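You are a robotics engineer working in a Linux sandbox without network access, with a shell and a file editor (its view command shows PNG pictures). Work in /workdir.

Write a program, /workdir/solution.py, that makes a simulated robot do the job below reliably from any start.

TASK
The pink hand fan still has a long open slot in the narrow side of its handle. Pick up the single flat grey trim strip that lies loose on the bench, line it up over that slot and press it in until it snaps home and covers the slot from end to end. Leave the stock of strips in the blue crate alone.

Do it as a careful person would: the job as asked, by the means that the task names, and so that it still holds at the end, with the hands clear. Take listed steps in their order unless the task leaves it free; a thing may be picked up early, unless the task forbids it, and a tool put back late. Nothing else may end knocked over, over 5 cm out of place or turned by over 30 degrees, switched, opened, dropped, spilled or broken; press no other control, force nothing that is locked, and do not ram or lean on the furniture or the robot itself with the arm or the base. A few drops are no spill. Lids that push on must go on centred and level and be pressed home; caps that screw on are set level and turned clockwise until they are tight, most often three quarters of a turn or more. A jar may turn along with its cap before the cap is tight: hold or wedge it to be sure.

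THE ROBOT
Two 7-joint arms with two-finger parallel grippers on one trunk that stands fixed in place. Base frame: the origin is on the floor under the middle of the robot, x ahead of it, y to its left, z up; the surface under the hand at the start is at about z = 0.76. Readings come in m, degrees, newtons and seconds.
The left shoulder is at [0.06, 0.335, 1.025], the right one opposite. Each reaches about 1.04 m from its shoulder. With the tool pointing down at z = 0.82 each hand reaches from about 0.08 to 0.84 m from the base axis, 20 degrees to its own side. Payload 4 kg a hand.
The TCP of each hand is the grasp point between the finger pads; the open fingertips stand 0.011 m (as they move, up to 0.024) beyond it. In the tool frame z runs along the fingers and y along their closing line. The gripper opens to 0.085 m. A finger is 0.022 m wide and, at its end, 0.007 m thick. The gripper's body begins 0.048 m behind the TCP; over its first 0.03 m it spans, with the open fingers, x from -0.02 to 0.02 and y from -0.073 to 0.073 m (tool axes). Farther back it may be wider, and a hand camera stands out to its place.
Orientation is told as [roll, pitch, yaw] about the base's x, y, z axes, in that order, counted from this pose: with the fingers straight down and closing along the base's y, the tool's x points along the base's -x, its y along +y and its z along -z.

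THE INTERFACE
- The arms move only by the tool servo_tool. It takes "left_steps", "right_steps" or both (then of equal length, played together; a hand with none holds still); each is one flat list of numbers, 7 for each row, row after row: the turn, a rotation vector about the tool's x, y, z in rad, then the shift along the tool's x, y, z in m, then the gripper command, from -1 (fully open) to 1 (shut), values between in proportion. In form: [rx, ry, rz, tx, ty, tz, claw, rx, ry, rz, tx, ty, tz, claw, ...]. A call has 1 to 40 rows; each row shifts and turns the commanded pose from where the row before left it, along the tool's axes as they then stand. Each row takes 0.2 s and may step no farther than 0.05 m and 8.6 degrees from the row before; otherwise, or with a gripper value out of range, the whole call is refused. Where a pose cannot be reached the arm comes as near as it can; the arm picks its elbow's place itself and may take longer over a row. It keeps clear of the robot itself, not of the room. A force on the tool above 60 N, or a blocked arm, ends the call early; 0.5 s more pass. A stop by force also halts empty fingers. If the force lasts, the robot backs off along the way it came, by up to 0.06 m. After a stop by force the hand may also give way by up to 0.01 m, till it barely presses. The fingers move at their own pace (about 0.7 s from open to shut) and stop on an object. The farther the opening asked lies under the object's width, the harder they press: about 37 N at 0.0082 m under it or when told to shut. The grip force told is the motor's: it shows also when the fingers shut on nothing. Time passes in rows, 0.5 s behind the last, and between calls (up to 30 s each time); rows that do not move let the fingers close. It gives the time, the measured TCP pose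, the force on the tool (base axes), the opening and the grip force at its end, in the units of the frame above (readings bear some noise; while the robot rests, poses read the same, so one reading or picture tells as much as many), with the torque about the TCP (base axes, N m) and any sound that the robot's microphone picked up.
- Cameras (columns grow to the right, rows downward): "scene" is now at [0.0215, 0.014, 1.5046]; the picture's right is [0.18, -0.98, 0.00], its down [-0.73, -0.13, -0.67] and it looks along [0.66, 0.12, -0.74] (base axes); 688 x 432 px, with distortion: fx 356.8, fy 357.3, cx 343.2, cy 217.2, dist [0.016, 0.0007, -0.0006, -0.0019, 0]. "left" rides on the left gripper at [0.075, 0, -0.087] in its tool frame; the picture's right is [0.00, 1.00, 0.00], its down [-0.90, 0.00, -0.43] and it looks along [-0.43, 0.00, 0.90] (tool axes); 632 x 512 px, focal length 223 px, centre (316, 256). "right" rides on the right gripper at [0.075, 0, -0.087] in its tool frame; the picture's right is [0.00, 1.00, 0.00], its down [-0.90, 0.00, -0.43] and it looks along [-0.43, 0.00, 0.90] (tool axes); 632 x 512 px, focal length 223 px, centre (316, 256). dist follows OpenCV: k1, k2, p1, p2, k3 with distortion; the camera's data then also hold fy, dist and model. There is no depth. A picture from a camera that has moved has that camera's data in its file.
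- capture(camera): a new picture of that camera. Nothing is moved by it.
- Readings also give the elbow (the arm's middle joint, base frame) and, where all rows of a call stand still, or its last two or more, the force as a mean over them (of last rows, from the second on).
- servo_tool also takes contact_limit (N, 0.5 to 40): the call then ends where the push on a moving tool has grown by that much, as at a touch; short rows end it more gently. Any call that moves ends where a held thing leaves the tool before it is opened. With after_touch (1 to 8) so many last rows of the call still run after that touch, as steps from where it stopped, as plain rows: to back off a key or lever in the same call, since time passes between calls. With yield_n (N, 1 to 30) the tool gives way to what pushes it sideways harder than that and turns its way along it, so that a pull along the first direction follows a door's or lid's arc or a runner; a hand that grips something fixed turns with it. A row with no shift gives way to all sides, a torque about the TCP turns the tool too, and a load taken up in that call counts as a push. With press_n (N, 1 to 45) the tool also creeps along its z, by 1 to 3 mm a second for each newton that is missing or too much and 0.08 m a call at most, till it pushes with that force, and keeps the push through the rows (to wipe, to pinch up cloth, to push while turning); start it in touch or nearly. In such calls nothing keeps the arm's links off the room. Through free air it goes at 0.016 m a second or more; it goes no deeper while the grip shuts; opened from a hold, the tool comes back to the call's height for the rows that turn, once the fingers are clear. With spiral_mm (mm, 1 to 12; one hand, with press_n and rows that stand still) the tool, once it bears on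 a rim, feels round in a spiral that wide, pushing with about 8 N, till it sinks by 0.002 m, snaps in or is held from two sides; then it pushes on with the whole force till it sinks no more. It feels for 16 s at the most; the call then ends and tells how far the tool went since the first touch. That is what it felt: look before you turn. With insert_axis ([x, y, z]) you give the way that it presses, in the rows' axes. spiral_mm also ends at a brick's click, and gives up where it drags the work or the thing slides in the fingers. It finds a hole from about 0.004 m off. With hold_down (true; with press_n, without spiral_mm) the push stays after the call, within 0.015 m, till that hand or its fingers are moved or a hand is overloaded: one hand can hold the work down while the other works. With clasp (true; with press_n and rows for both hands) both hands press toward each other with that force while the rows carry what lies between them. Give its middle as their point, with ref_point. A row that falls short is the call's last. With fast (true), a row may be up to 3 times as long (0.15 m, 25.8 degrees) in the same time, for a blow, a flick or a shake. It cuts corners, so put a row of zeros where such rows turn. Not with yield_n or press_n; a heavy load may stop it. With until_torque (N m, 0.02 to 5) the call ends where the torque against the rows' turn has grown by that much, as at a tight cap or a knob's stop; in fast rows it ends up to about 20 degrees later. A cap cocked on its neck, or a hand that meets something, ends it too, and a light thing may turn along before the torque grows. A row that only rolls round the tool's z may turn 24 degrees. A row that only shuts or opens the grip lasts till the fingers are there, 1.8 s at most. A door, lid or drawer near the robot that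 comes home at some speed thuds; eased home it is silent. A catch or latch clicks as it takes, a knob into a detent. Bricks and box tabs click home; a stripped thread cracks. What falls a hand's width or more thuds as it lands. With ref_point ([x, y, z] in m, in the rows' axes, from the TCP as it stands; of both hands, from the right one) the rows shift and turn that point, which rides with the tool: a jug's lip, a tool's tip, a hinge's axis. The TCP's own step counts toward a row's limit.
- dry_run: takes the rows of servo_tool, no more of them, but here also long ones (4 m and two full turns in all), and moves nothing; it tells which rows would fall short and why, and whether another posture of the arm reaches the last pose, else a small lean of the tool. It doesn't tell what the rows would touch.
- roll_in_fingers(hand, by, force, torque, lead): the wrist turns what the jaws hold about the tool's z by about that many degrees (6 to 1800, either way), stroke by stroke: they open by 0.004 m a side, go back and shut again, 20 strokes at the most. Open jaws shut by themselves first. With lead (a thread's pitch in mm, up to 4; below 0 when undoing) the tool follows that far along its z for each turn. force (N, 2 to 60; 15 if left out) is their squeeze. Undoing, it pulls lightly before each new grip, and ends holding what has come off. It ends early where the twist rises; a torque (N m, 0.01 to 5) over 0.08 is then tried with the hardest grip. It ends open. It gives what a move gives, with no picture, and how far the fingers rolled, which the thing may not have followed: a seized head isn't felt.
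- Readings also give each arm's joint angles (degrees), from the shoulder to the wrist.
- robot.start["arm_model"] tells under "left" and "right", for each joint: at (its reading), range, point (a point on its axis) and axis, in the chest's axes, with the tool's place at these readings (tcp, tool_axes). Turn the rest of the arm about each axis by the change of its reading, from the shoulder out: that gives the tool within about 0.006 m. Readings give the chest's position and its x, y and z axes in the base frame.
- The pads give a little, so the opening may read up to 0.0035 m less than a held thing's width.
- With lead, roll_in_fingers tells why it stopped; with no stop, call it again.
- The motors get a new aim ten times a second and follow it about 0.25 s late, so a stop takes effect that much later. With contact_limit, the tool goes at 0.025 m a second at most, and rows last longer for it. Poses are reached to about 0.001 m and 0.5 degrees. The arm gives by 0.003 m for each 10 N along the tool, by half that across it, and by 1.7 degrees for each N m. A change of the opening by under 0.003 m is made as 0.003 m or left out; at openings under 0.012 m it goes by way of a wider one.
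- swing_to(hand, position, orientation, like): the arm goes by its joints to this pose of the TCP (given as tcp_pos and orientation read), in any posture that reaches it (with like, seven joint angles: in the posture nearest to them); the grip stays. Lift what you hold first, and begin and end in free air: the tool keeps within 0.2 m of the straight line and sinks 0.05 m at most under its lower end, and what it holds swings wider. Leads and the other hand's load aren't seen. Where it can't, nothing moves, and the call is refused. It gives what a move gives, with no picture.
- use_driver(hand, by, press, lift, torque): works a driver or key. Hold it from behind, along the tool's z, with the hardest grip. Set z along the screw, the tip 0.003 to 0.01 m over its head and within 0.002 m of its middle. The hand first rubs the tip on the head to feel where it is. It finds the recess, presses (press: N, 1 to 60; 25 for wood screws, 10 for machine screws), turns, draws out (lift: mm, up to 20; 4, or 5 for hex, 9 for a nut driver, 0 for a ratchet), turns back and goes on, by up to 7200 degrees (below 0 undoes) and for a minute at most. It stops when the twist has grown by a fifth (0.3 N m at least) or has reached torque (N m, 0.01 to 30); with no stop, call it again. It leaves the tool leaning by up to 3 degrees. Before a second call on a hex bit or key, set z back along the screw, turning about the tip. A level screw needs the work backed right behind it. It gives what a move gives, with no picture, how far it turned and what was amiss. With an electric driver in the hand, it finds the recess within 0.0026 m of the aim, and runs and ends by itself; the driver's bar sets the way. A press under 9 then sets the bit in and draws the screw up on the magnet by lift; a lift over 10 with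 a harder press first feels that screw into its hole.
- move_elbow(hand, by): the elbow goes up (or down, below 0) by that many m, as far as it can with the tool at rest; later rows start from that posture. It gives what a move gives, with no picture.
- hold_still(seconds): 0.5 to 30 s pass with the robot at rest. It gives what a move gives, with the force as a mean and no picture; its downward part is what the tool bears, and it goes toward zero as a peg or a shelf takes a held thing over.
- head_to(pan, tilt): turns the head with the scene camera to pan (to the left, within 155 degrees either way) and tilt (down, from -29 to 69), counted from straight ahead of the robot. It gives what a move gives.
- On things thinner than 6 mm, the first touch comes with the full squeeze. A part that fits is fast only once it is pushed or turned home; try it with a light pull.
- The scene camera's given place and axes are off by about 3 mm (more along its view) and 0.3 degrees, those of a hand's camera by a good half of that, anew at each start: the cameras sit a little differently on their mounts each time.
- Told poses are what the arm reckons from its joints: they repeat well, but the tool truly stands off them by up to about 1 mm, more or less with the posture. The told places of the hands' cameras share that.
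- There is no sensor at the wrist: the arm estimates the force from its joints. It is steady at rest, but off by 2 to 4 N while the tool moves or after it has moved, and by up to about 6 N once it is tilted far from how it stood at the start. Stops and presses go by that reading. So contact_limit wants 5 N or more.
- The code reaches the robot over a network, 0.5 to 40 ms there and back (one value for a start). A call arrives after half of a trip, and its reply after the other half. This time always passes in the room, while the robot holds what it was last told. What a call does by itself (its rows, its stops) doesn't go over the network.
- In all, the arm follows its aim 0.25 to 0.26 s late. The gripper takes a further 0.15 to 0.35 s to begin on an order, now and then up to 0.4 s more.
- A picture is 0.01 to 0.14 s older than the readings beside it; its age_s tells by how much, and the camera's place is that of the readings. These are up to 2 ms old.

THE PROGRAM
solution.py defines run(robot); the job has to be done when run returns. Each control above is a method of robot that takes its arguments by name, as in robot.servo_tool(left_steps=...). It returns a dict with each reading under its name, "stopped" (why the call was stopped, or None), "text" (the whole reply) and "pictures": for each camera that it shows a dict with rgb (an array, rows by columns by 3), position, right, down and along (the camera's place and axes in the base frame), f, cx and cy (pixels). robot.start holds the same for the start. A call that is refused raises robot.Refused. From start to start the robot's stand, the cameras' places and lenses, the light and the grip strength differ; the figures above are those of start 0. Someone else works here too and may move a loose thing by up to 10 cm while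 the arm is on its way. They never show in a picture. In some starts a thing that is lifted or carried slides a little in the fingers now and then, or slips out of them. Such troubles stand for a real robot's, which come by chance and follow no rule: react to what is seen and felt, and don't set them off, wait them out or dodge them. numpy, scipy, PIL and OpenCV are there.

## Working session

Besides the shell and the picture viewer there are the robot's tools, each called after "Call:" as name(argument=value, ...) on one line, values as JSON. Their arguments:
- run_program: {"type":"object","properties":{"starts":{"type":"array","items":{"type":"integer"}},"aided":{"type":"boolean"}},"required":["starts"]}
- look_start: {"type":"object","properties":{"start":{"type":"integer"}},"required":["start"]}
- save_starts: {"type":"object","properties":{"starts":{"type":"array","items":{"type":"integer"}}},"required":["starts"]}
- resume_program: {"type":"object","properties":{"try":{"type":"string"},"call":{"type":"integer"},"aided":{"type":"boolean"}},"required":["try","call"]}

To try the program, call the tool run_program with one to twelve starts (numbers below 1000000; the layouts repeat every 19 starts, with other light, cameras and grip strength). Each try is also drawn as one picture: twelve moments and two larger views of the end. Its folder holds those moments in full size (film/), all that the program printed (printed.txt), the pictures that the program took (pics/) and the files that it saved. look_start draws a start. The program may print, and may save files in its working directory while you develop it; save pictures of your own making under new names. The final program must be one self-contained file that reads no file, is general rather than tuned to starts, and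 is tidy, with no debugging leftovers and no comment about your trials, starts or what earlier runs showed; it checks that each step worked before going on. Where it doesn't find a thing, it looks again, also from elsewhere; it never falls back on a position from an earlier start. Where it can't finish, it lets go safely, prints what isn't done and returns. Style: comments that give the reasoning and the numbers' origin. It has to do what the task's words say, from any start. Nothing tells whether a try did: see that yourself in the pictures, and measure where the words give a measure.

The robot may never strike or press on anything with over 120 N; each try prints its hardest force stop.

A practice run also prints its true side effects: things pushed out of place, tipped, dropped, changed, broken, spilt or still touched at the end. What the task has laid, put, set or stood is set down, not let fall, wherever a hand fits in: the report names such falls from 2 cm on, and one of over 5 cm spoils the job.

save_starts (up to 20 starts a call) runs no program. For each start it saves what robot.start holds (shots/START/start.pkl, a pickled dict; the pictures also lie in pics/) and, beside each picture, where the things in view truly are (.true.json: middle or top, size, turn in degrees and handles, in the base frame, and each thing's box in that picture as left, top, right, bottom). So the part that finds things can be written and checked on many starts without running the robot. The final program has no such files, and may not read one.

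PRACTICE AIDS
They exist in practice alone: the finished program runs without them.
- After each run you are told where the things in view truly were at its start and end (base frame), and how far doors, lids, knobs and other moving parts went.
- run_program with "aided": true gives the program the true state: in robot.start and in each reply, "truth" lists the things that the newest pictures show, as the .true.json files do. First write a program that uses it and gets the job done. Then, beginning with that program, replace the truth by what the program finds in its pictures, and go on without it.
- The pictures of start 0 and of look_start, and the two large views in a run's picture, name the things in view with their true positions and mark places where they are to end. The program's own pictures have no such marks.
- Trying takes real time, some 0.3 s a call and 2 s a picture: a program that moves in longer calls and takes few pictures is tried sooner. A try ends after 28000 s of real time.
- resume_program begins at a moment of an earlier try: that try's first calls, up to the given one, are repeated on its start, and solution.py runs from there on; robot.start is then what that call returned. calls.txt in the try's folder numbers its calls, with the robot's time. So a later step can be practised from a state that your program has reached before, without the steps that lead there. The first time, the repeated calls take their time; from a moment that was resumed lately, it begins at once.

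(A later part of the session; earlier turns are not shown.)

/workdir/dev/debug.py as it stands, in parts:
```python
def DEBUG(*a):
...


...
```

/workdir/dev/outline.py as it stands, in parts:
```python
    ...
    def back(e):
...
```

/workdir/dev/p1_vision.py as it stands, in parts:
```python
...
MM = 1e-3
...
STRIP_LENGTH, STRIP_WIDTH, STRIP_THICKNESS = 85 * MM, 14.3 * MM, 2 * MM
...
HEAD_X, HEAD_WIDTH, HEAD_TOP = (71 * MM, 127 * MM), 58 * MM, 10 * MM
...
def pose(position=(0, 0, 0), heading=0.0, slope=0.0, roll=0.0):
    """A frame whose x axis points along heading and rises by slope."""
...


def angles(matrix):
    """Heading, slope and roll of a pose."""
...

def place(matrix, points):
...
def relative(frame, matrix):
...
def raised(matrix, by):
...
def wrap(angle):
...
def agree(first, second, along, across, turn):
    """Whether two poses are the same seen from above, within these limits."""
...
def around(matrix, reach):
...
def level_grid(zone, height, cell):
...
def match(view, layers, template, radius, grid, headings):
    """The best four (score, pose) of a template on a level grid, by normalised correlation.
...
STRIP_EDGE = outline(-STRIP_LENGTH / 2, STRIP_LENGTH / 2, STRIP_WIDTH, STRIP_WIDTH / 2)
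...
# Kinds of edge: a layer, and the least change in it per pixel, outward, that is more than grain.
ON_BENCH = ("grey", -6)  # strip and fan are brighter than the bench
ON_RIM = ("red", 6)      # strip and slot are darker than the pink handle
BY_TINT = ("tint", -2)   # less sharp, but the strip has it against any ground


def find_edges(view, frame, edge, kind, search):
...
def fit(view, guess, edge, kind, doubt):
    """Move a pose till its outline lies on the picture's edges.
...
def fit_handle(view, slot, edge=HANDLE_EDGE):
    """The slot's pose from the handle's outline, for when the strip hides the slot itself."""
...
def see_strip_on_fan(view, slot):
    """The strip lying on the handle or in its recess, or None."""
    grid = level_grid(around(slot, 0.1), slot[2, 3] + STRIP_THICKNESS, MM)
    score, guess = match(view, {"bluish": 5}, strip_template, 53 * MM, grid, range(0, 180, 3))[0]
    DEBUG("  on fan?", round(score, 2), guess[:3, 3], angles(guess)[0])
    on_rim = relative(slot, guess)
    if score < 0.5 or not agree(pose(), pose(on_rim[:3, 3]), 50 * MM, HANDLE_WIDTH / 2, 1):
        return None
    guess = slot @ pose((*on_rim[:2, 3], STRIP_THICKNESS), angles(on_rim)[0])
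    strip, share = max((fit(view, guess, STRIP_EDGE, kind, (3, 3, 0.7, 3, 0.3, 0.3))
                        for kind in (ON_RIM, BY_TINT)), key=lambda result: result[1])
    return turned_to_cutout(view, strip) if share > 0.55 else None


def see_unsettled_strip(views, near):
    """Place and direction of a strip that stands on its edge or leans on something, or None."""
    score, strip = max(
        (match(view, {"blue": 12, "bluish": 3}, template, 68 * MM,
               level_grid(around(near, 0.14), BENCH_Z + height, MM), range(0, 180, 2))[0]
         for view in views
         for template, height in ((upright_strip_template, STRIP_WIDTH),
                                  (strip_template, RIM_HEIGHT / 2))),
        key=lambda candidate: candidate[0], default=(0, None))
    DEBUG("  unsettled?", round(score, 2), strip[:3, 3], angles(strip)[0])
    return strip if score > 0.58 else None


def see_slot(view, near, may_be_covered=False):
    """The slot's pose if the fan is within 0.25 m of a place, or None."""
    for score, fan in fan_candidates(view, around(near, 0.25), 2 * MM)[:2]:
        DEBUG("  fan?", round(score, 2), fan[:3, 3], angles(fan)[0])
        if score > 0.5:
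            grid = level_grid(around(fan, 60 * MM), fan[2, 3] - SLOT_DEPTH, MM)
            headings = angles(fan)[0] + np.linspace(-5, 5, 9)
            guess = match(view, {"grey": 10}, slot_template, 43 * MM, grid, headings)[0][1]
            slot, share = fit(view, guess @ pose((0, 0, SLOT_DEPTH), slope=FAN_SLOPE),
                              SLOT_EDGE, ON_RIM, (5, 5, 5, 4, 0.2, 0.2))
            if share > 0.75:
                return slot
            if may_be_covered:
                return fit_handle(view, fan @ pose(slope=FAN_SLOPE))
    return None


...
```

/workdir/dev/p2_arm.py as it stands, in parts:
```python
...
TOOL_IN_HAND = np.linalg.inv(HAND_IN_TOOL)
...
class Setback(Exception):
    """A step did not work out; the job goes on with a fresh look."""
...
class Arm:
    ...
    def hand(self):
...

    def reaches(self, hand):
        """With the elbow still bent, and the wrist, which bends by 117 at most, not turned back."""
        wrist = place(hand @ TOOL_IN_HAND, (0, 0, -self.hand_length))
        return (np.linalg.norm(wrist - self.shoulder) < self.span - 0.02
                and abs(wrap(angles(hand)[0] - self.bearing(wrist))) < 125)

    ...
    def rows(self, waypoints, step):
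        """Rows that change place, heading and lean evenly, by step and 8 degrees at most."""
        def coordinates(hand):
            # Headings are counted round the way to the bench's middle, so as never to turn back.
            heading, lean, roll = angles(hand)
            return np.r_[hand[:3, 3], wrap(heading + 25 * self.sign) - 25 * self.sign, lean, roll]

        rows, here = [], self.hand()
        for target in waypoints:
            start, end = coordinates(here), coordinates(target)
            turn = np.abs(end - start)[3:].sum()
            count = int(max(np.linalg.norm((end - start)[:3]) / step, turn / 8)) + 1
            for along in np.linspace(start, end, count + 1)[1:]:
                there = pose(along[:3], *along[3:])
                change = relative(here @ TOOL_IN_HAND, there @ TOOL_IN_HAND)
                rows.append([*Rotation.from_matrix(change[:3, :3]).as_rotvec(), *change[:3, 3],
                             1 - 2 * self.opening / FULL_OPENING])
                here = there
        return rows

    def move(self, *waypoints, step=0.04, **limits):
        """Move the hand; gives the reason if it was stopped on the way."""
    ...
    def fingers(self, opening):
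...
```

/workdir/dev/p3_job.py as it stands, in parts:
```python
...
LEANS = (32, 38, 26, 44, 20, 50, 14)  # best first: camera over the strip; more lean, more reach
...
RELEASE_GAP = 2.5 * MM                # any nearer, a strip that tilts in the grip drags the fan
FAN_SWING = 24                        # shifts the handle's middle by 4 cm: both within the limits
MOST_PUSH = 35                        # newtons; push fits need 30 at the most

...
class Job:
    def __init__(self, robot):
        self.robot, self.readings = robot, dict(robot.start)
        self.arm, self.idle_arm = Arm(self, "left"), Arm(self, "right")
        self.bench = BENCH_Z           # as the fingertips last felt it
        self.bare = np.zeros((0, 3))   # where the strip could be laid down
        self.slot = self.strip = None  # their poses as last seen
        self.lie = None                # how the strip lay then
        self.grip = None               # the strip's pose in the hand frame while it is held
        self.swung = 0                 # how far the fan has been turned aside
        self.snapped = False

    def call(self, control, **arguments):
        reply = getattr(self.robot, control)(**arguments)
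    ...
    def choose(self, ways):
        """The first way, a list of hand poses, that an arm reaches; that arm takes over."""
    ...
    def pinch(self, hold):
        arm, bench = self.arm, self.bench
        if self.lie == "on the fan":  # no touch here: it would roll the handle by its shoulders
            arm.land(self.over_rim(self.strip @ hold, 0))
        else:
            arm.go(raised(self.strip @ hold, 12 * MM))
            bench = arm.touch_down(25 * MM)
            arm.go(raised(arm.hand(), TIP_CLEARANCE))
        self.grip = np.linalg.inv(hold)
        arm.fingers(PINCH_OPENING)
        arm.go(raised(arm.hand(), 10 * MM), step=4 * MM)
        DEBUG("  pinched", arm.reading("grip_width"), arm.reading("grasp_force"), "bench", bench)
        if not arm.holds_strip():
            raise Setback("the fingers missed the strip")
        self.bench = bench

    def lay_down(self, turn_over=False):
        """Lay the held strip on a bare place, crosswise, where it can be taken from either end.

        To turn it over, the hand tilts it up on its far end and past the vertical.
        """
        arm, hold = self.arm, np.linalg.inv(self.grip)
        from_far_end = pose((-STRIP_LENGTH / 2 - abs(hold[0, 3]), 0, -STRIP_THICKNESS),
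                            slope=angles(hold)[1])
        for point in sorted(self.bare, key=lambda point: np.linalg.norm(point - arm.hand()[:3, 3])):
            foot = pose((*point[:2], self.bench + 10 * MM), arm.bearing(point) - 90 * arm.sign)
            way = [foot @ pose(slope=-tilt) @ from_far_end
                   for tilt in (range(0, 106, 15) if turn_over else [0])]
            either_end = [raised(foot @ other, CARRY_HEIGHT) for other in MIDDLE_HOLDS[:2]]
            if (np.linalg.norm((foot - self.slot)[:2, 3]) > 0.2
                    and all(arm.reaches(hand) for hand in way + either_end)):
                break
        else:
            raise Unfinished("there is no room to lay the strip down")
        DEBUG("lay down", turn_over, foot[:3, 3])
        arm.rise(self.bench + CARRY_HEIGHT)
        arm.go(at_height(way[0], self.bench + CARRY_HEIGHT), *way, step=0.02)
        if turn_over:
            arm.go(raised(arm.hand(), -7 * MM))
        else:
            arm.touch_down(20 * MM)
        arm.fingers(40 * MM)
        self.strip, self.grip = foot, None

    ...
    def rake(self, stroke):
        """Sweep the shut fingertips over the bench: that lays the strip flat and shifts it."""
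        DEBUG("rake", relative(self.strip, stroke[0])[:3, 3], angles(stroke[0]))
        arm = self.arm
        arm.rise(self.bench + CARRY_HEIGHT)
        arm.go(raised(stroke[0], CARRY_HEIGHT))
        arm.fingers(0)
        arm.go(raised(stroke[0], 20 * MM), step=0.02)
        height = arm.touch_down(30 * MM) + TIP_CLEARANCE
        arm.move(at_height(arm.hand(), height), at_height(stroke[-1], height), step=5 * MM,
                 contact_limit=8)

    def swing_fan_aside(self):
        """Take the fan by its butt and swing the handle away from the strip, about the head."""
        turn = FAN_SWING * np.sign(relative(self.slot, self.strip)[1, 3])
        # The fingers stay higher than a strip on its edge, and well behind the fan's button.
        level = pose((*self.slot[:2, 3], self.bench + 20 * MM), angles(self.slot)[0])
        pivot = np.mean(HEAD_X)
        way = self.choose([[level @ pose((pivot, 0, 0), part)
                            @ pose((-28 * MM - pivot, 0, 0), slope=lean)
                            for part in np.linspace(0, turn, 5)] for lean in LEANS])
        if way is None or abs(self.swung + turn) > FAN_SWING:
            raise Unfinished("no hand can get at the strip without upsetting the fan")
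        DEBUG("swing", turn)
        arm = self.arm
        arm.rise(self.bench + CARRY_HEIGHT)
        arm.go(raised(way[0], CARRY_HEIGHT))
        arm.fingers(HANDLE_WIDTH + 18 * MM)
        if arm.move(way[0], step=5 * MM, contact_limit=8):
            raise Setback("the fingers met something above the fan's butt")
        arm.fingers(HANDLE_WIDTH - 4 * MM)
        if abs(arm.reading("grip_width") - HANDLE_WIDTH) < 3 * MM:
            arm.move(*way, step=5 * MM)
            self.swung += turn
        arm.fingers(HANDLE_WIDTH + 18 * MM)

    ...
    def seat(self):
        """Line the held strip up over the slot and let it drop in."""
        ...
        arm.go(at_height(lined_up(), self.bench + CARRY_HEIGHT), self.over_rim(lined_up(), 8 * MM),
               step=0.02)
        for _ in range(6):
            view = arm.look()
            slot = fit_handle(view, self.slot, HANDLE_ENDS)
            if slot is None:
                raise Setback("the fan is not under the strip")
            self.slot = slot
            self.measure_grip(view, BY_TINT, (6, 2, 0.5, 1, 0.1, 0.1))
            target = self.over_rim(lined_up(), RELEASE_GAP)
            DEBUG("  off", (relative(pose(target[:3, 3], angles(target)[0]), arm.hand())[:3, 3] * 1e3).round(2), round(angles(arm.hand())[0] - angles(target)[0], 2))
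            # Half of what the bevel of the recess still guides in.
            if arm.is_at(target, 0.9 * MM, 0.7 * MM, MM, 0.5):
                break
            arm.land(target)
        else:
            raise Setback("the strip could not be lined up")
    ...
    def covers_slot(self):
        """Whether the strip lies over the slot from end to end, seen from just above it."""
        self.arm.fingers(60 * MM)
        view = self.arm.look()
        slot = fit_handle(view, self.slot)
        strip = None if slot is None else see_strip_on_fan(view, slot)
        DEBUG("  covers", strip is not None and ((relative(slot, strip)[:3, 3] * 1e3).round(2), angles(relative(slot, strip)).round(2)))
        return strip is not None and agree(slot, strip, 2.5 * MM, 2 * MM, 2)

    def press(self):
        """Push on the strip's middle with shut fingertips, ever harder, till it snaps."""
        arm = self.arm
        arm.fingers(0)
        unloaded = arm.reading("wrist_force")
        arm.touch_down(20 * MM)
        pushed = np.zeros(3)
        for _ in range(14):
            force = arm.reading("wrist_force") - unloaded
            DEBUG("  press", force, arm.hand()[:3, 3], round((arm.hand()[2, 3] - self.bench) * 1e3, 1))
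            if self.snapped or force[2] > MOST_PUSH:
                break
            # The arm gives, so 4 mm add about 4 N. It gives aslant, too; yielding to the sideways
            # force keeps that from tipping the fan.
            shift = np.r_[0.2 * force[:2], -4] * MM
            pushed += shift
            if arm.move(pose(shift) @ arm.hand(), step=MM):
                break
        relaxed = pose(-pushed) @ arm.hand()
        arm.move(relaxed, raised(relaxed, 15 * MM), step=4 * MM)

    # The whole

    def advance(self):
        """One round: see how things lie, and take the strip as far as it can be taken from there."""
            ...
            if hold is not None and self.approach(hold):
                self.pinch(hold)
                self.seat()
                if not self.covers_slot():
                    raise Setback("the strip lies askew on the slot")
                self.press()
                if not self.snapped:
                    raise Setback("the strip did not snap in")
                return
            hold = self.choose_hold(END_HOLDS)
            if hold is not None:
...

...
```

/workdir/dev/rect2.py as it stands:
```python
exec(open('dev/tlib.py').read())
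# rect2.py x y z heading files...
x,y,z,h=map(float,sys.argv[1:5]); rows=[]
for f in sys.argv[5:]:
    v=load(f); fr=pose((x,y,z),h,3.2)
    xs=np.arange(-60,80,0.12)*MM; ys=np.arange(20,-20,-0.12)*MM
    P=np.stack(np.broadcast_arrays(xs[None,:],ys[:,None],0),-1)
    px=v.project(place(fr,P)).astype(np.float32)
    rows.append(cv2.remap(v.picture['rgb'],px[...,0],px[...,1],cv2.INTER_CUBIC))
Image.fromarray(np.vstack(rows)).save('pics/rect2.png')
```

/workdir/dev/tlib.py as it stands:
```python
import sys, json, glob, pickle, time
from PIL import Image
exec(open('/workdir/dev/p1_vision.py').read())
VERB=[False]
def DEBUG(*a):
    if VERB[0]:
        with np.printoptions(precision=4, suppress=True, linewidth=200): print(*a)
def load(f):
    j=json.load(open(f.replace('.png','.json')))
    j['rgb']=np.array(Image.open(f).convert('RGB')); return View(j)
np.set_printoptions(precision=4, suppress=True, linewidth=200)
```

```bash
cd /workdir && ls runs/022_start4/pics | tail -40 && python3 dev/rect2.py 0.703 -0.0755 0.805 -18 runs/022_start4/pics/083_left.png runs/022_start4/pics/087_left.png; cat runs/022_start4/printed.txt | tail -120 | cut -c1-200
```

```text
033_left.json
033_left.png
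035_left.json
035_left.png
039_left.json
039_left.png
056_left.json
056_left.png
058_left.json
058_left.png
061_left.json
061_left.png
064_left.json
064_left.png
076_left.json
076_left.png
078_left.json
078_left.png
083_left.json
083_left.png
087_left.json
087_left.png
107_left.json
107_left.png
109_left.json
109_left.png
111_left.json
111_left.png
115_left.json
115_left.png
122_left.json
122_left.png
124_left.json
124_left.png
128_left.json
128_left.png
133_left.json
133_left.png
147_left.json
147_left.png
 [60] picture | TRUE d fan [0.713, -0.079, 0.783] -18.0 3 [0.76, 0.806] | TRUE strip [0.598, -0.04, 0.826] -18.0 3 [0.822, 0.829]
    fit 80 grey 1.0 [-0.4  -0.12  0.43 -0.09  0.23 -0.01  0.09]
  grip [ 0.3944  0.1259 -2.4362] [ 0.0884 31.766   0.011 ]
  fan? 0.82 [ 0.7055 -0.0737  0.8024] -19.999999999999993
    fit 120 red 1.0 [-0.17 -0.   -1.5  -0.23  0.    0.01  0.17]
 [62] picture | TRUE d fan [0.713, -0.079, 0.783] -18.0 3 [0.76, 0.806] | TRUE strip [0.703, -0.074, 0.811] -18.0 3 [0.807, 0.814]
    fit 62 grey 1.0 [ 0.4  -1.01  0.26  0.11  0.   -0.   -0.09]
    fit 80 tint 0.7 [ 0.37 -0.26 -1.51 -0.03  0.02  0.    0.49]
  grip [ 0.0279  0.3842 -0.9279] [ 0.1233 31.7464  0.0066]
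  off [0.72 0.87 5.32] 0.13
  landed [-0.43  0.13  0.7 ] -0.17
  landed [-0.92 -0.09  0.11] -0.27
  landed [ 0.03  0.29 -0.19] 0.13
 [66] picture | TRUE d fan [0.713, -0.079, 0.783] -18.0 3 [0.76, 0.806] | TRUE strip [0.702, -0.074, 0.805] -18.0 3 [0.802, 0.808]
    fit 62 grey 0.98 [-0.12  0.68 -0.9  -0.02  0.    0.   -0.09]
    fit 80 tint 0.99 [-0.38  0.53 -0.89  0.08  0.   -0.    0.41]
  grip [ 0.407  -0.1426 -0.039 ] [ 0.0479 31.7434  0.007 ]
  off [-0.28  0.14 -0.21] 0.23
 [70] picture | TRUE d fan [0.713, -0.078, 0.783] -18.0 3 [0.76, 0.806] | TRUE strip [0.702, -0.075, 0.804] -22.0 3 [0.8, 0.807]
    fit 152 grey 0.97 [ 0.22 -0.26  1.41 -0.04  0.03 -0.   -0.29]
  on fan? 0.82 [ 0.7037 -0.0744  0.805 ] 159.0
    fit 132 red 0.86 [ 0.39  0.08 -0.92  1.45 -0.07  0.    1.41]
    fit 132 tint 0.75 [ 0.39  0.09 -0.71 -0.73 -0.02  0.02  0.38]
    cutout [ -4. 121.]
  covers (array([-0.28, -0.06,  1.08]), array([-1.66,  0.07, -0.  ]))
  stopped: stopped in row 17 (left hand): the force on the tool changed by as much as was asked; the commanded  [ 0.7038 -0.0747  0.805 ]
  stopped: stopped in row 6 (left hand): the force on the tool changed by as much as was asked; the commanded p [ 0.7036 -0.0746  0.805 ]
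  press [-0.5  0.2  2.3] [ 0.7036 -0.0746  0.805 ] 45.1
  press [-1.9  1.   6.7] [ 0.7037 -0.0747  0.8048] 44.9
  press [-3.9  2.3 11.1] [ 0.7038 -0.0747  0.8047] 44.7
  press [-3.9  2.7 14.5] [ 0.7038 -0.0747  0.8045] 44.6
  press [-3.8  3.4 17.6] [ 0.7038 -0.0749  0.8045] 44.6
  press [-5.5  3.8 21.7] [ 0.7039 -0.0749  0.8044] 44.5
  press [-3.7  2.7 25.1] [ 0.7039 -0.075   0.8044] 44.4
  press [-3.6  2.3 28.9] [ 0.704  -0.0751  0.8043] 44.4
  press [-5.3  2.9 33.1] [ 0.7039 -0.0752  0.8042] 44.3
  press [-3.9  2.  36. ] [ 0.704  -0.0752  0.8042] 44.2
Looking again: the strip did not snap in
 [86] picture | TRUE d fan [0.713, -0.079, 0.783] -18.0 3 [0.76, 0.806] | TRUE strip [0.703, -0.076, 0.804] -22.0 3 [0.8, 0.807]
  fan? 0.84 [ 0.7017 -0.0721  0.8024] -19.999999999999993
    fit 120 red 0.44 [-7.2   1.35 10.34  0.89  0.02  0.    0.25]
    fit 152 grey 0.98 [ 2.21 -1.24 -1.7   2.2   0.01 -0.    0.13]
 [88] picture | TRUE d fan [0.713, -0.079, 0.783] -18.0 3 [0.76, 0.806] | TRUE strip [0.703, -0.076, 0.804] -22.0 3 [0.8, 0.807]
  flat? 0.51 [ 0.7032 -0.0776  0.762 ] 156.0
    fit 132 grey 0.56 [-2.02 -0.57  4.63  3.08 -0.03  0.01  0.23]
    cutout [1. 4.]
  flat? 0.47 [ 0.7827 -0.2726  0.762 ] 12.000000000000002
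    fit 132 grey 0.26 [ 2.39 -4.23 -6.01  3.75 -0.07 -0.01  0.05]
    cutout [ -2. -21.]
  flat? 0.38 [ 0.9027 -0.1376  0.762 ] 0.0
  on fan? 0.87 [ 0.7054 -0.0761  0.8028] 159.0
    fit 132 red 0.88 [ 1.97 -0.45  0.08  1.71 -0.01  0.01  1.03]
    fit 132 tint 0.85 [ 1.92 -0.34  0.67 -0.5  -0.01  0.    0.26]
    cutout [  0. 125.]
found on the fan [ 0.7037 -0.075   0.8029] [-19.2863   3.2193  -0.0539] slot [ 0.7034 -0.0741  0.8008] [-17.794    3.2095  -0.124 ]
hold left [ 0. 32. -0.]
 [90] picture | TRUE d fan [0.713, -0.079, 0.783] -18.0 3 [0.76, 0.806] | TRUE strip [0.703, -0.076, 0.804] -22.0 3 [0.8, 0.807]
  fan? 0.82 [ 0.7014 -0.0721  0.8024] -19.999999999999993
    fit 120 red 0.41 [-6.05  0.71  6.38 -0.3  -0.    0.    0.27]
  fan? 0.58 [ 0.8914 -0.1301  0.8024] 165.0
    fit 120 red 0.49 [ 5.54 -3.04  4.51  6.97 -0.05  0.02  1.11]
  on fan? 0.85 [ 0.7034 -0.0751  0.8028] 159.0
    fit 132 red 0.82 [ 0.29 -0.12  0.18  1.61 -0.02  0.01  1.01]
    fit 132 tint 0.73 [ 0.24 -0.19 -0.44  1.05 -0.07 -0.01  1.08]
    cutout [-0. 88.]
 [93] picture | TRUE d fan [0.713, -0.079, 0.783] -18.0 3 [0.76, 0.806] | TRUE strip [0.703, -0.076, 0.804] -22.0 3 [0.8, 0.807]
  fan? 0.79 [ 0.7034 -0.0721  0.8024] -19.999999999999993
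    fit 120 red 0.47 [-5.84  1.74 17.15  1.04  0.01  0.   -0.67]
  fan? 0.56 [ 0.8914 -0.1301  0.8024] 165.0
    fit 120 red 0.49 [10.43 -3.99  7.16  7.22 -0.1   0.03  1.21]
  on fan? 0.8 [ 0.7044 -0.0751  0.8028] 159.0
    fit 132 red 0.9 [0.57 0.15 0.81 1.65 0.05 0.01 1.36]
    fit 132 tint 0.74 [ 0.45  0.17  1.23 -0.61  0.06 -0.01  0.44]
    cutout [ -0. 107.]
    ring 0.029
  landed [0.4  0.34 0.49] -0.08
  pinched 0.0144 21.0 bench 0.7599236895121299
 [99] picture | TRUE d fan [0.713, -0.079, 0.783] -18.0 3 [0.76, 0.806] | TRUE strip [0.597, -0.041, 0.825] -20.0 4 [0.821, 0.829]
    fit 80 grey 0.98 [-0.44  0.03  0.57 -2.38  1.16 -0.    0.15]
  grip [ 0.3912 -0.0084 -2.581 ] [ 2.3504 30.8391  0.0563]
  fan? 0.83 [ 0.7034 -0.0741  0.8024] -19.999999999999993
    fit 120 red 1.0 [ 2.25 -0.09 -3.2  -0.12 -0.02 -0.    0.21]
 [101] picture | TRUE d fan [0.713, -0.079, 0.783] -18.0 3 [0.76, 0.806] | TRUE strip [0.702, -0.074, 0.812] -18.0 2 [0.809, 0.815]
    fit 62 grey 0.92 [ 0.78 -0.78  1.51  0.05  0.    0.   -0.03]
    fit 80 tint 0.99 [-0.07 -0.29 -0.8   0.11  0.02  0.    0.39]
  grip [ 0.465   0.2759 -1.7806] [ 2.2379 30.8225  0.0549]
  off [-0.76  0.48  5.61] -0.15
  landed [0.07 0.12 0.81] 0.35
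  landed [-0.3  -0.4   1.01] 0.35
  landed [-0.52  0.09  0.  ] -0.05
 [105] picture | TRUE d fan [0.713, -0.079, 0.783] -18.0 3 [0.76, 0.806] | TRUE strip [0.702, -0.075, 0.806] -18.0 2 [0.804, 0.809]
    fit 62 grey 0.98 [ 0.26 -0.06  0.18  0.06  0.   -0.   -0.14]
    fit 80 tint 0.94 [ 0.19 -0.17 -0.05 -0.05  0.01 -0.    0.65]
  grip [ 0.2781  0.4418 -1.7338] [ 2.2898 30.817   0.0577]
  off [-0.59 -0.02  0.01] -0.17
 [109] picture | TRUE d fan [0.713, -0.079, 0.783] -18.0 3 [0.76, 0.806] | TRUE strip [0.702, -0.076, 0.802] -17.0 3 [0.799, 0.806]
    fit 152 grey 0.97 [-0.05  0.18  0.07 -0.04  0.05 -0.   -0.22]
  on fan? 0.81 [ 0.7041 -0.075   0.8046] 162.0
    fit 132 red 1.0 [ 0.15  0.02 -0.6   0.36  0.02 -0.    0.74]
    fit 132 tint 1.0 [ 0.31  0.06 -1.1   0.42  0.    0.    0.81]
    cutout [  0. 133.]
  covers (array([-0.04, -0.02,  1.4 ]), array([ 0.1 , -0.02,  0.  ]))
  stopped: stopped in row 18 (left hand): the force on the tool changed by as much as was asked; the commanded  [ 0.7041 -0.0752  0.8038]
  stopped: stopped in row 6 (left hand): the force on the tool changed by as much as was asked; the commanded p [ 0.7041 -0.0753  0.8037]
  press [0.4 0.6 2.6] [ 0.7041 -0.0753  0.8037] 43.8
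  press [-1.1  1.7  6.8] [ 0.7044 -0.0754  0.8036] 43.6
  press [-2.8  2.5 11. ] [ 0.7046 -0.0754  0.8034] 43.5
  press [-2.4  1.6 14.7] [ 0.7047 -0.0753  0.8032] 43.3
  press [-3.9  2.4 18.1] [ 0.7048 -0.0754  0.8031] 43.2
  press [-5.2  3.9 23.3] [ 0.705  -0.0755  0.8029] 43.0
  HEARD snap 185.9
  press [-5.2  3.5 25.5] [ 0.7044 -0.0753  0.8017] 41.7
 [121] picture | TRUE d fan [0.713, -0.079, 0.783] -18.0 3 [0.76, 0.806] | TRUE strip [0.703, -0.076, 0.801] -17.0 3 [0.798, 0.805]
    fit 152 grey 0.99 [ 0.3  -0.06  0.05  0.04  0.04 -0.   -0.21]
  on fan? 0.79 [ 0.7043 -0.0753  0.8046] 162.0
    fit 132 red 0.98 [ 0.29  0.01 -1.    0.4  -0.05 -0.    0.67]
    fit 132 tint 0.77 [ 0.72  0.01 -2.88  0.78 -0.21  0.01  0.46]
    cutout [ -2. 124.]
  covers (array([-0.17, -0.01,  1.  ]), array([0.06, 0.05, 0.  ]))
Done: the strip has snapped home and covers the slot.
```

View /workdir/pics/rect2.png

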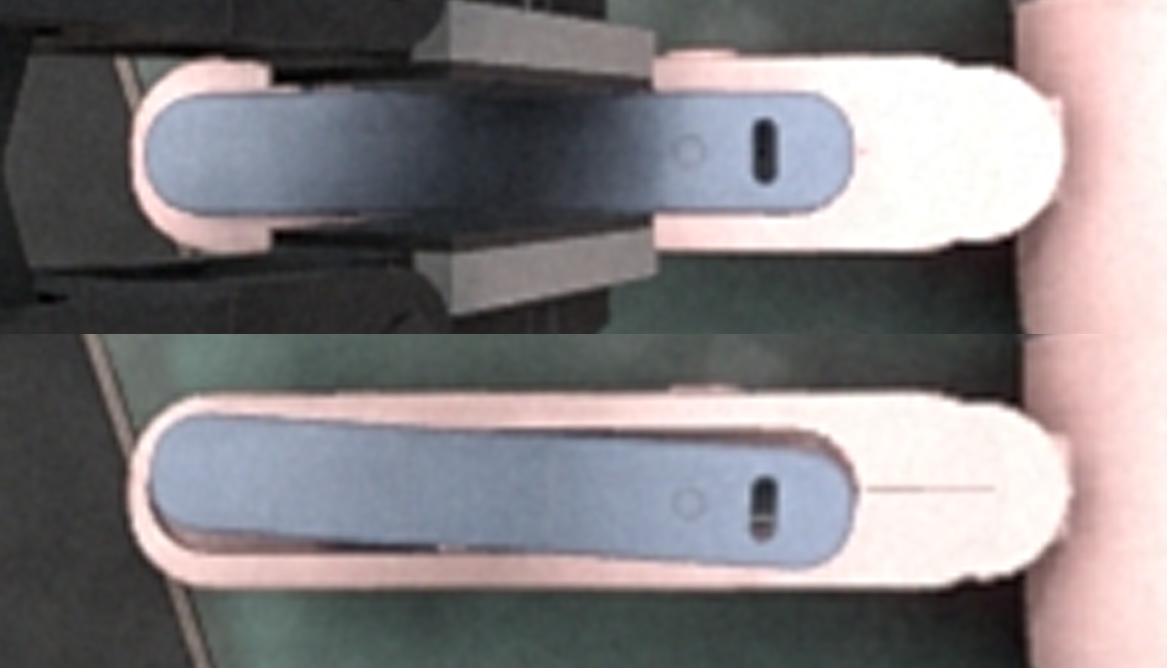

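```bash
cd /workdir && python3 - <<'E'
import json,glob
for s in (0,1,2):
    f=glob.glob(f'shots/{s}/pics/*scene*.true.json')[0]
    j=json.load(open(f))
    print(s)
    for t in (j if isinstance(j,list) else j.get('things',j)):
        print('  ',{k:v for k,v in t.items() if k not in('box',)})
E
ls shots/0/pics; cat runs/022_start4/calls.txt | head -20
```

```text
0
   {'name': 'screwless hand fan', 'centre': [0.813, -0.079, 0.783], 'size': [0.113, 0.024, 0.04], 'yaw': -18.0, 'tilt': 3, 'foot_top_z': [0.76, 0.806]}
   {'name': 'trim strip', 'centre': [0.72, 0.05, 0.761], 'size': [0.085, 0.014, 0.002], 'yaw': -90.0, 'tilt': 0, 'foot_top_z': [0.76, 0.762]}
   {'name': 'charging cable', 'centre': [0.814, -0.17, 0.763], 'corners': [[0.894, -0.171, 0.765], [0.894, -0.171, 0.765], [0.736, -0.188, 0.764], [0.736, -0.188, 0.764]], 'top_z': 0.767}
   {'name': 'red work block', 'centre': [0.85, -0.3, 0.775], 'size': [0.135, 0.151, 0.03], 'yaw': -88.0, 'tilt': 0, 'foot_top_z': [0.76, 0.79]}
1
   {'name': 'screwless hand fan', 'centre': [0.713, -0.079, 0.783], 'size': [0.113, 0.024, 0.04], 'yaw': -18.0, 'tilt': 3, 'foot_top_z': [0.76, 0.806]}
   {'name': 'charging cable', 'centre': [0.714, -0.17, 0.763], 'corners': [[0.794, -0.171, 0.765], [0.794, -0.171, 0.765], [0.636, -0.188, 0.764], [0.636, -0.188, 0.764]], 'top_z': 0.767}
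   {'name': 'trim strip', 'centre': [0.62, 0.05, 0.761], 'size': [0.085, 0.014, 0.002], 'yaw': -90.0, 'tilt': 0, 'foot_top_z': [0.76, 0.762]}
   {'name': 'red work block', 'centre': [0.75, -0.3, 0.775], 'size': [0.135, 0.151, 0.03], 'yaw': -88.0, 'tilt': 0, 'foot_top_z': [0.76, 0.79]}
   {'name': 'small screwdriver', 'centre': [0.791, -0.375, 0.764], 'size': [0.01, 0.009, 0.155], 'yaw': -78.0, 'tilt': 90, 'foot_top_z': [0.76, 0.769]}
   {'name': 'fan head', 'centre': [0.797, -0.106, 0.788], 'handles': [[0.798, -0.106, 0.788]], 'moves': 'turns', 'axis': [0.05, -0.02, -1.0], 'pivot': [0.759, -0.093, 0.786], 'now': 0.0, 'shut_open': [0.0, 80.0]}
   {'name': 'driver bit', 'centre': [0.653, -0.511, 0.777], 'moves': 'turns', 'axis': [-0.08, 1.0, -0.01], 'pivot': [0.652, -0.506, 0.777], 'now': -0.0, 'shut_open': [0.0, 360.0]}
   {'name': 'charging plug', 'centre': [0.81, -0.171, 0.765], 'size': [0.01, 0.006, 0.028], 'yaw': -91.0, 'tilt': 90, 'foot_top_z': [0.762, 0.768]}
2
   {'name': 'screwless hand fan', 'centre': [0.763, -0.079, 0.783], 'size': [0.113, 0.024, 0.04], 'yaw': -18.0, 'tilt': 3, 'foot_top_z': [0.76, 0.806]}
   {'name': 'charging cable', 'centre': [0.764, -0.17, 0.763], 'corners': [[0.844, -0.171, 0.765], [0.844, -0.171, 0.765], [0.686, -0.188, 0.764], [0.686, -0.188, 0.764]], 'top_z': 0.767}
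   {'name': 'trim strip', 'centre': [0.67, 0.05, 0.761], 'size': [0.085, 0.014, 0.002], 'yaw': -90.0, 'tilt': 0, 'foot_top_z': [0.76, 0.762]}
   {'name': 'red work block', 'centre': [0.8, -0.3, 0.775], 'size': [0.135, 0.151, 0.03], 'yaw': -88.0, 'tilt': 0, 'foot_top_z': [0.76, 0.79]}
   {'name': 'fan head', 'centre': [0.847, -0.106, 0.788], 'handles': [[0.848, -0.106, 0.788]], 'moves': 'turns', 'axis': [0.05, -0.02, -1.0], 'pivot': [0.809, -0.093, 0.786], 'now': 0.0, 'shut_open': [0.0, 80.0]}
   {'name': 'charging plug', 'centre': [0.86, -0.171, 0.765], 'size': [0.01, 0.006, 0.028], 'yaw': -91.0, 'tilt': 90, 'foot_top_z': [0.762, 0.768]}
   {'name': 'driver bit', 'centre': [0.703, -0.511, 0.777], 'moves': 'turns', 'axis': [-0.08, 1.0, -0.01], 'pivot': [0.702, -0.506, 0.777], 'now': -0.0, 'shut_open': [0.0, 360.0]}
000_left.json
000_left.png
000_left.true.json
000_right.json
000_right.png
000_right.true.json
000_scene.json
000_scene.png
000_scene.true.json
1 2.8 s servo_tool
2 5.7 s servo_tool
3 6.9 s head_to
4 6.9 s capture
5 12.5 s servo_tool
6 12.5 s capture
7 15.7 s servo_tool
8 15.8 s capture
9 18.8 s servo_tool
10 18.8 s capture
11 22.9 s servo_tool
12 24.0 s servo_tool
13 24.1 s capture
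14 26.9 s servo_tool
15 30.9 s servo_tool
16 32.3 s servo_tool
17 33.0 s servo_tool
18 34.1 s servo_tool
19 35.2 s servo_tool
20 36.4 s servo_tool
```

View /workdir/start0/pics/000_scene.png

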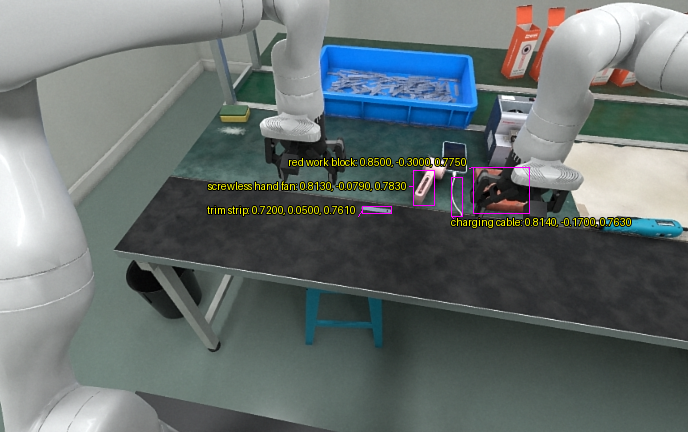

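```bash
cd /workdir && cat > dev/t_onfan.py <<'E'
exec(open('dev/tlib.py').read())
import re
# all hand pictures in which the strip lies on the fan: compare the fits with the truth
for d in sorted(glob.glob('runs/02[12]_start*')):
    txt=open(d+'/printed.txt').read().splitlines()
    pics=sorted(glob.glob(d+'/pics/*.png'))
    pics=[p for p in pics if not p.split('/')[-1].startswith('000')]
    lines=[(i,l) for i,l in enumerate(txt) if '] picture' in l]
    if len(pics)!=len(lines): print(d,len(pics),len(lines)); continue
    for p,(i,l) in zip(pics,lines):
        m=re.search(r'd fan \[(.*?)\] (\S+) .*strip \[(.*?)\] (\S+)',l)
        if not m or 'scene' in p: continue
        nxt=[]
        for k in txt[i+1:]:
            if '] picture' in k: break
            nxt.append(k)
        if not any('on fan?' in k for k in nxt): continue
        fan=np.array(eval(m[1])); fy=float(m[2]); st=np.array(eval(m[3])); sy=float(m[4])
        if st[2]<0.79: continue
        v=load(p)
        slot=pose(fan,fy)@pose((-0.0115,0,0.8024-fan[2]),slope=3.2)
        slot=fit_handle(v,slot)
        if slot is None: print(p,'no handle'); continue
        grid = level_grid(around(slot, 0.1), slot[2, 3] + STRIP_THICKNESS, MM)
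        score, guess = match(v, {"bluish": 5}, strip_template, 53 * MM, grid, range(0, 180, 3))[0]
        on_rim = relative(slot, guess)
        guess = slot @ pose((*on_rim[:2, 3], STRIP_THICKNESS), angles(on_rim)[0])
        out=[]
        for kind in (ON_RIM,BY_TINT,("bluish",-2)):
            s,share=fit(v, guess, STRIP_EDGE, kind, (3, 3, 0.7, 3, 0.3, 0.3))
            r=relative(slot,s)
            out.append('%s %.2f xy %5.2f %5.2f yaw %5.2f'%(kind[0],share,r[0,3]*1e3,r[1,3]*1e3,(angles(r)[0]+90)%180-90))
        print(p[5:], 'true %.0f z %.3f'%(sy-fy,st[2]),' | '.join(out))
E
python3 dev/t_onfan.py
```

```text
021_start0/pics/042_left.png true 0 z 0.803 red 0.89 xy 10.33 -0.04 yaw -0.15 | tint 0.81 xy 10.84 -0.50 yaw  0.33 | bluish 0.98 xy 10.79 -0.35 yaw  0.01
021_start0/pics/048_left.png true 0 z 0.803 red 0.88 xy 10.22  0.04 yaw -0.16 | tint 1.00 xy 10.87 -0.39 yaw  0.11 | bluish 1.00 xy 10.53 -0.19 yaw  0.00
021_start0/pics/050_left.png true 0 z 0.803 red 0.85 xy  9.88 -0.13 yaw -0.19 | tint 0.84 xy 10.88 -0.61 yaw  0.21 | bluish 0.92 xy 10.61 -0.39 yaw  0.11
021_start0/pics/054_left.png true 0 z 0.803 red 0.85 xy 10.36  0.04 yaw  0.01 | tint 0.71 xy 11.08 -0.42 yaw  0.06 | bluish 0.98 xy 10.90 -0.21 yaw  0.11
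021_start0/pics/077_left.png true 2 z 0.804 red 0.99 xy -0.20 -0.08 yaw  0.43 | tint 0.88 xy -0.39 -0.16 yaw  1.90 | bluish 0.89 xy -0.51 -0.13 yaw  1.18
021_start0/pics/099_left.png true 1 z 0.804 red 0.98 xy -0.17 -0.03 yaw  0.39 | tint 0.98 xy  0.16 -0.24 yaw  1.50 | bluish 1.00 xy  0.22 -0.18 yaw  1.02
021_start0/pics/102_left.png true 1 z 0.804 red 1.00 xy -0.13 -0.00 yaw  0.37 | tint 0.98 xy  0.04 -0.15 yaw  1.51 | bluish 1.00 xy -0.01 -0.08 yaw  1.14
021_start0/pics/105_left.png true 1 z 0.804 red 0.98 xy -0.20 -0.10 yaw  0.49 | tint 0.73 xy -0.23 -0.18 yaw  1.74 | bluish 0.98 xy -0.13 -0.15 yaw  1.23
021_start0/pics/126_left.png true 0 z 0.802 red 0.90 xy -0.19 -0.04 yaw -0.09 | tint 0.67 xy -0.52  0.31 yaw -0.23 | bluish 0.96 xy -0.40  0.20 yaw -0.01
021_start0/pics/142_left.png true 0 z 0.801 red 0.97 xy -0.26 -0.01 yaw  0.19 | tint 0.85 xy  0.04 -0.00 yaw -0.28 | bluish 0.89 xy -0.38  0.03 yaw  0.05
021_start1/pics/046_left.png true 0 z 0.803 red 0.81 xy 10.37 -0.02 yaw  0.16 | tint 0.81 xy 11.17  0.01 yaw  0.03 | bluish 0.96 xy 10.99 -0.03 yaw  0.06
021_start1/pics/052_left.png true 0 z 0.803 red 0.92 xy 10.19  0.07 yaw -0.01 | tint 0.95 xy 11.14 -0.13 yaw -0.03 | bluish 1.00 xy 11.00 -0.09 yaw  0.00
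021_start1/pics/055_left.png true 0 z 0.803 red 0.89 xy 10.47  0.17 yaw  0.11 | tint 0.96 xy 11.10 -0.10 yaw  0.35 | bluish 0.92 xy 10.82  0.14 yaw  0.42
021_start1/pics/058_left.png true 0 z 0.803 red 0.83 xy 10.56 -0.03 yaw  0.03 | tint 0.86 xy 11.33  0.01 yaw  0.22 | bluish 0.97 xy 10.96 -0.04 yaw  0.20
021_start1/pics/084_left.png true 0 z 0.802 red 0.97 xy -0.39  0.03 yaw  0.05 | tint 0.76 xy -0.15  0.52 yaw  0.38 | bluish 0.92 xy -0.30  0.29 yaw  0.17
021_start1/pics/099_left.png true 1 z 0.801 red 0.95 xy -0.82 -0.07 yaw -0.13 | tint 0.93 xy -1.01 -0.13 yaw  0.22 | bluish 0.95 xy -0.98 -0.10 yaw  0.24
021_start2/pics/040_left.png true 0 z 0.802 red 0.98 xy -0.14 -0.05 yaw -0.04 | tint 0.64 xy -0.41 -0.35 yaw  0.16 | bluish 0.97 xy -0.28 -0.19 yaw -0.21
021_start2/pics/055_left.png true 0 z 0.801 red 0.99 xy -0.02  0.01 yaw  0.03 | tint 0.78 xy  0.13 -0.10 yaw -0.35 | bluish 0.98 xy -0.15 -0.06 yaw -0.01
021_start3/pics/038_left.png true 0 z 0.802 red 0.95 xy -0.17 -0.01 yaw  0.06 | tint 0.71 xy -1.49 -0.72 yaw  0.65 | bluish 0.70 xy -1.38 -0.70 yaw  0.60
021_start3/pics/055_left.png true 0 z 0.801 red 0.95 xy -0.69 -0.00 yaw  0.15 | tint 0.75 xy -0.84 -0.01 yaw  0.30 | bluish 0.99 xy -0.77 -0.03 yaw  0.29
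021_start5/pics/039_left.png true 0 z 0.802 red 1.00 xy -0.35 -0.10 yaw  0.05 | tint 0.73 xy -1.38 -0.21 yaw  0.58 | bluish 0.94 xy -0.67 -0.14 yaw  0.30
021_start5/pics/055_left.png true 0 z 0.801 red 0.99 xy -0.30  0.14 yaw -0.03 | tint 0.72 xy -0.29  0.20 yaw -0.21 | bluish 0.98 xy -0.40  0.15 yaw -0.08
022_start1/pics/109_left.png true 0 z 0.802 red 1.00 xy -0.16 -0.01 yaw  0.01 | tint 0.64 xy -0.55  0.02 yaw -0.43 | bluish 0.96 xy -0.47 -0.28 yaw  0.22
022_start1/pics/124_left.png true 0 z 0.801 red 0.95 xy -0.21  0.03 yaw  0.09 | tint 0.89 xy -0.20  0.05 yaw -0.23 | bluish 0.98 xy -0.25  0.01 yaw -0.06
022_start4/pics/087_left.png true -4 z 0.804 red 0.86 xy -0.29 -0.06 yaw -1.66 | tint 0.75 xy -0.29 -0.07 yaw -3.83 | bluish 0.92 xy -0.28 -0.04 yaw -3.44
022_start4/pics/109_left.png true -4 z 0.804 red 0.89 xy  0.07 -0.09 yaw -1.51 | tint 0.86 xy  0.07 -0.20 yaw -3.73 | bluish 1.00 xy  0.27 -0.24 yaw -3.31
022_start4/pics/111_left.png true -4 z 0.804 red 0.83 xy  0.11 -0.08 yaw -1.59 | tint 0.74 xy  0.18 -0.00 yaw -2.14 | bluish 0.91 xy  0.03 -0.12 yaw -3.31
022_start4/pics/115_left.png true -4 z 0.804 red 0.89 xy  0.02 -0.06 yaw -1.68 | tint 0.77 xy  0.13 -0.09 yaw -3.93 | bluish 0.92 xy  0.13 -0.11 yaw -3.61
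022_start4/pics/133_left.png true 1 z 0.802 red 1.00 xy -0.04 -0.02 yaw  0.10 | tint 1.00 xy -0.20 -0.06 yaw  0.16 | bluish 1.00 xy -0.09 -0.10 yaw  0.33
022_start4/pics/147_left.png true 1 z 0.801 red 0.98 xy -0.18 -0.01 yaw  0.06 | tint 0.79 xy -0.60 -0.01 yaw  0.44 | bluish 1.00 xy -0.37  0.01 yaw  0.27
022_start5/pics/081_left.png true 0 z 0.802 red 0.95 xy  0.10 -0.01 yaw  0.00 | tint 0.67 xy  0.07  0.41 yaw  0.08 | bluish 0.86 xy -0.01  0.11 yaw -0.01
022_start5/pics/097_left.png true -1 z 0.801 red 0.97 xy  0.06 -0.01 yaw  0.05 | tint 0.77 xy -0.50  0.27 yaw -0.70 | bluish 0.91 xy -0.12  0.04 yaw -0.28
```

```bash
cd /workdir && python3 - <<'E'
import re
def sub(f,a,b):
    s=open(f).read(); assert s.count(a)==1,(f,a,s.count(a)); open(f,'w').write(s.replace(a,b))
V,A,J='dev/p1_vision.py','dev/p2_arm.py','dev/p3_job.py'
sub(V,'''ON_BENCH = ("grey", -6)  # strip and fan are brighter than the bench
ON_RIM = ("red", 6)      # strip and slot are darker than the pink handle
BY_TINT = ("tint", -2)   # less sharp, but the strip has it against any ground
''','''ON_BENCH = ("grey", -6)  # strip and fan are brighter than the bench
DARK_HOLE = ("red", 6)   # the slot is darker than the pink handle
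ON_FAN = ("bluish", -2)  # tells the strip from the shadow of the recess beside it
IN_HAND = ("tint", -2)   # stays true where the ground behind the strip is now bright, now dark
''')
sub(V,'''    strip, share = max((fit(view, guess, STRIP_EDGE, kind, (3, 3, 0.7, 3, 0.3, 0.3))
                        for kind in (ON_RIM, BY_TINT)), key=lambda result: result[1])
''','''    strip, share = fit(view, guess, STRIP_EDGE, ON_FAN, (3, 3, 0.7, 3, 0.3, 0.3))
''')
sub(V,'SLOT_EDGE, ON_RIM,','SLOT_EDGE, DARK_HOLE,')
sub(V,'''    DEBUG("  unsettled?", round(score, 2), strip[:3, 3], angles(strip)[0])''','''    DEBUG("  unsettled?", round(score, 2), strip is not None and (strip[:3, 3], angles(strip)[0]))''')
sub(J,'view, BY_TINT,','view, IN_HAND,')

sub(A,'''    def reaches(self, hand):
        """With the elbow still bent, and the wrist, which bends by 117 at most, not turned back."""
        wrist = place(hand @ TOOL_IN_HAND, (0, 0, -self.hand_length))
''','''    def wrist(self, hand):
        return place(hand @ TOOL_IN_HAND, (0, 0, -self.hand_length))

    def reaches(self, hand):
        """With the elbow still bent, and the wrist, which bends by 117 at most, not turned back."""
        wrist = self.wrist(hand)
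''')
sub(A,'''        """Rows that change place, heading and lean evenly, by step and 8 degrees at most."""
        def coordinates(hand):
            # Headings are counted round the way to the bench's middle, so as never to turn back.
            heading, lean, roll = angles(hand)
            return np.r_[hand[:3, 3], wrap(heading + 25 * self.sign) - 25 * self.sign, lean, roll]

        rows, here = [], self.hand()
        for target in waypoints:
            start, end = coordinates(here), coordinates(target)
            turn = np.abs(end - start)[3:].sum()
            count = int(max(np.linalg.norm((end - start)[:3]) / step, turn / 8)) + 1
            for along in np.linspace(start, end, count + 1)[1:]:
                there = pose(along[:3], *along[3:])
''','''        """Rows through the waypoints, none longer than step nor turning by over 8 degrees.

        The fingertips' height changes evenly, so they never dip. Seen from above it is the wrist
        that goes straight, which keeps the whole way within reach if its ends are.
        """
        def coordinates(hand):
            # Headings are counted round the way to the bench's middle, so as never to turn back.
            heading, lean, roll = angles(hand)
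            heading = wrap(heading + 25 * self.sign) - 25 * self.sign
            return np.r_[self.wrist(hand)[:2], hand[2, 3], heading, lean, roll]

        def hand_at(x, y, z, *attitude):
            offset = self.wrist(pose((0, 0, 0), *attitude))
            return pose((x - offset[0], y - offset[1], z), *attitude)

        def longest_step(path):
            tcps = [(hand @ TOOL_IN_HAND)[:3, 3] for hand in path]
            return np.linalg.norm(np.diff(tcps, axis=0), axis=1).max()

        rows, here = [], self.hand()
        for target in waypoints:
            ends = coordinates(here), coordinates(target)
            fine = [hand_at(*along) for along in np.linspace(*ends, 11)]
            count = int(max(10 * longest_step(fine) / step, np.abs(ends[1] - ends[0])[3:].sum() / 8))
            for along in np.linspace(*ends, count + 2)[1:]:
                there = hand_at(*along)
''')
sub(J,'''FAN_SWING = 24                        # shifts the handle's middle by 4 cm: both within the limits
''','''FAN_SWING = 21                        # shifts the handle's middle by 4 cm: both within the limits
FAN_PIVOT = 120 * MM                  # turned about here, the head's drag does not work its hinge
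''')
sub(J,'''        pivot = np.mean(HEAD_X)
        way = self.choose([[level @ pose((pivot, 0, 0), part)
                            @ pose((-28 * MM - pivot, 0, 0), slope=lean)
                            for part in np.linspace(0, turn, 5)] for lean in LEANS])
''','''        way = self.choose([[level @ pose((FAN_PIVOT, 0, 0), part)
                            @ pose((-28 * MM - FAN_PIVOT, 0, 0), slope=lean)
                            for part in np.linspace(0, turn, 5)] for lean in LEANS])
''')
sub(J,'''(range(0, 106, 15) if turn_over else [0])''','''(np.linspace(0, 105, 15) if turn_over else [0])''')
sub(J,'''            if (np.linalg.norm((foot - self.slot)[:2, 3]) > 0.2
''','''            if (np.linalg.norm((foot - self.slot)[:2, 3]) > 0.2 and point[1] * arm.sign > 0.08
''')
sub(J,'''        self.swung = 0                 # how far the fan has been turned aside
        self.snapped = False
''','''        self.swung = 0                 # how far the fan has been turned aside
        self.resisted = False          # whether the strip, as it lies, has been pressed in vain
        self.snapped = False
''')
sub(J,'''        return strip is not None and agree(slot, strip, 2.5 * MM, 2 * MM, 2)
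''','''        return strip is not None and agree(slot, strip, *COVERING)
''')
sub(J,'''MOST_PUSH = 35 ''','''COVERING = (2.5 * MM, 2 * MM, 2)      # along, across, turned: the strip still hides the opening
MOST_PUSH = 35 ''')
sub(J,'''                self.pinch(hold)
                self.seat()
                if not self.covers_slot():
                    raise Setback("the strip lies askew on the slot")
                self.press()
                if not self.snapped:
                    raise Setback("the strip did not snap in")
                return
''','''                if self.resisted or not agree(self.slot, self.strip, *COVERING):
                    self.pinch(hold)
                    self.seat()
                self.press()
                return
''')
sub(J,'''        arm = self.arm
        arm.fingers(0)
        unloaded''','''        arm = self.arm
        if not self.covers_slot():
            raise Setback("the strip lies askew on the slot")
        arm.fingers(0)
        unloaded''')
sub(J,'''        arm.move(relaxed, raised(relaxed, 15 * MM), step=4 * MM)
''','''        arm.move(relaxed, raised(relaxed, 15 * MM), step=4 * MM)
        if not self.snapped:
            self.resisted = True
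            raise Setback("the strip did not snap in")
''')
sub(J,'''        self.grip = np.linalg.inv(hold)
        arm.fingers(PINCH''','''        self.grip, self.resisted = np.linalg.inv(hold), False
        arm.fingers(PINCH''')
E
grep -h "ring " runs/02[12]_*/printed.txt | sort | uniq -c | tr '\n' ';'; grep -n -B8 "ring 0.02$\|ring 0.020" runs/02[12]_*/printed.txt | cut -c1-220
```

```text
      1     ring -0.0;      1     ring -0.002;      1     ring -0.003;      1     ring 0.001;      1     ring 0.003;      1     ring 0.006;      1     ring 0.007;      1     ring 0.02;      1     ring 0.029;      1     ring 0.046;      1     ring 0.053;      1     ring 0.057;      1     ring 0.076;      1     ring 0.077;      1     ring 0.086;      1     ring 0.092;      1     ring 0.102;      2     ring 0.106;      2     ring 0.109;      1     ring 0.11;      1     ring 0.117;      1     ring 0.118;      1     ring 0.122;      1     ring 0.123;      1     ring 0.127;runs/022_start2/printed.txt-59- [44] picture | TRUE d fan [0.762, -0.111, 0.783] 6.0 3 [0.76, 0.806] | TRUE strip [0.775, -0.049, 0.761] -19.0 180 [0.76, 0.762]
runs/022_start2/printed.txt-60-  fan? 0.71 [ 0.7503 -0.1112  0.8024] 5.0
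runs/022_start2/printed.txt-61-    fit 120 red 0.34 [ 1.07  3.93 11.72  2.35  0.02  0.01 -0.97]
runs/022_start2/printed.txt-62-  fan? 0.55 [ 0.8503 -0.2012  0.8024] 89.99999999999999
runs/022_start2/printed.txt-63-    fit 120 red 0.4 [ 0.51 -1.26 -3.05  3.74 -0.01  0.01 -0.29]
runs/022_start2/printed.txt-64-  flat? 0.81 [ 0.7779 -0.0481  0.762 ] 160.0
runs/022_start2/printed.txt-65-    fit 132 grey 1.0 [ 1.32  0.11 -0.61  1.41 -0.18  0.    0.35]
runs/022_start2/printed.txt-66-    cutout [ -3. 142.]
runs/022_start2/printed.txt:67:    ring 0.02
```

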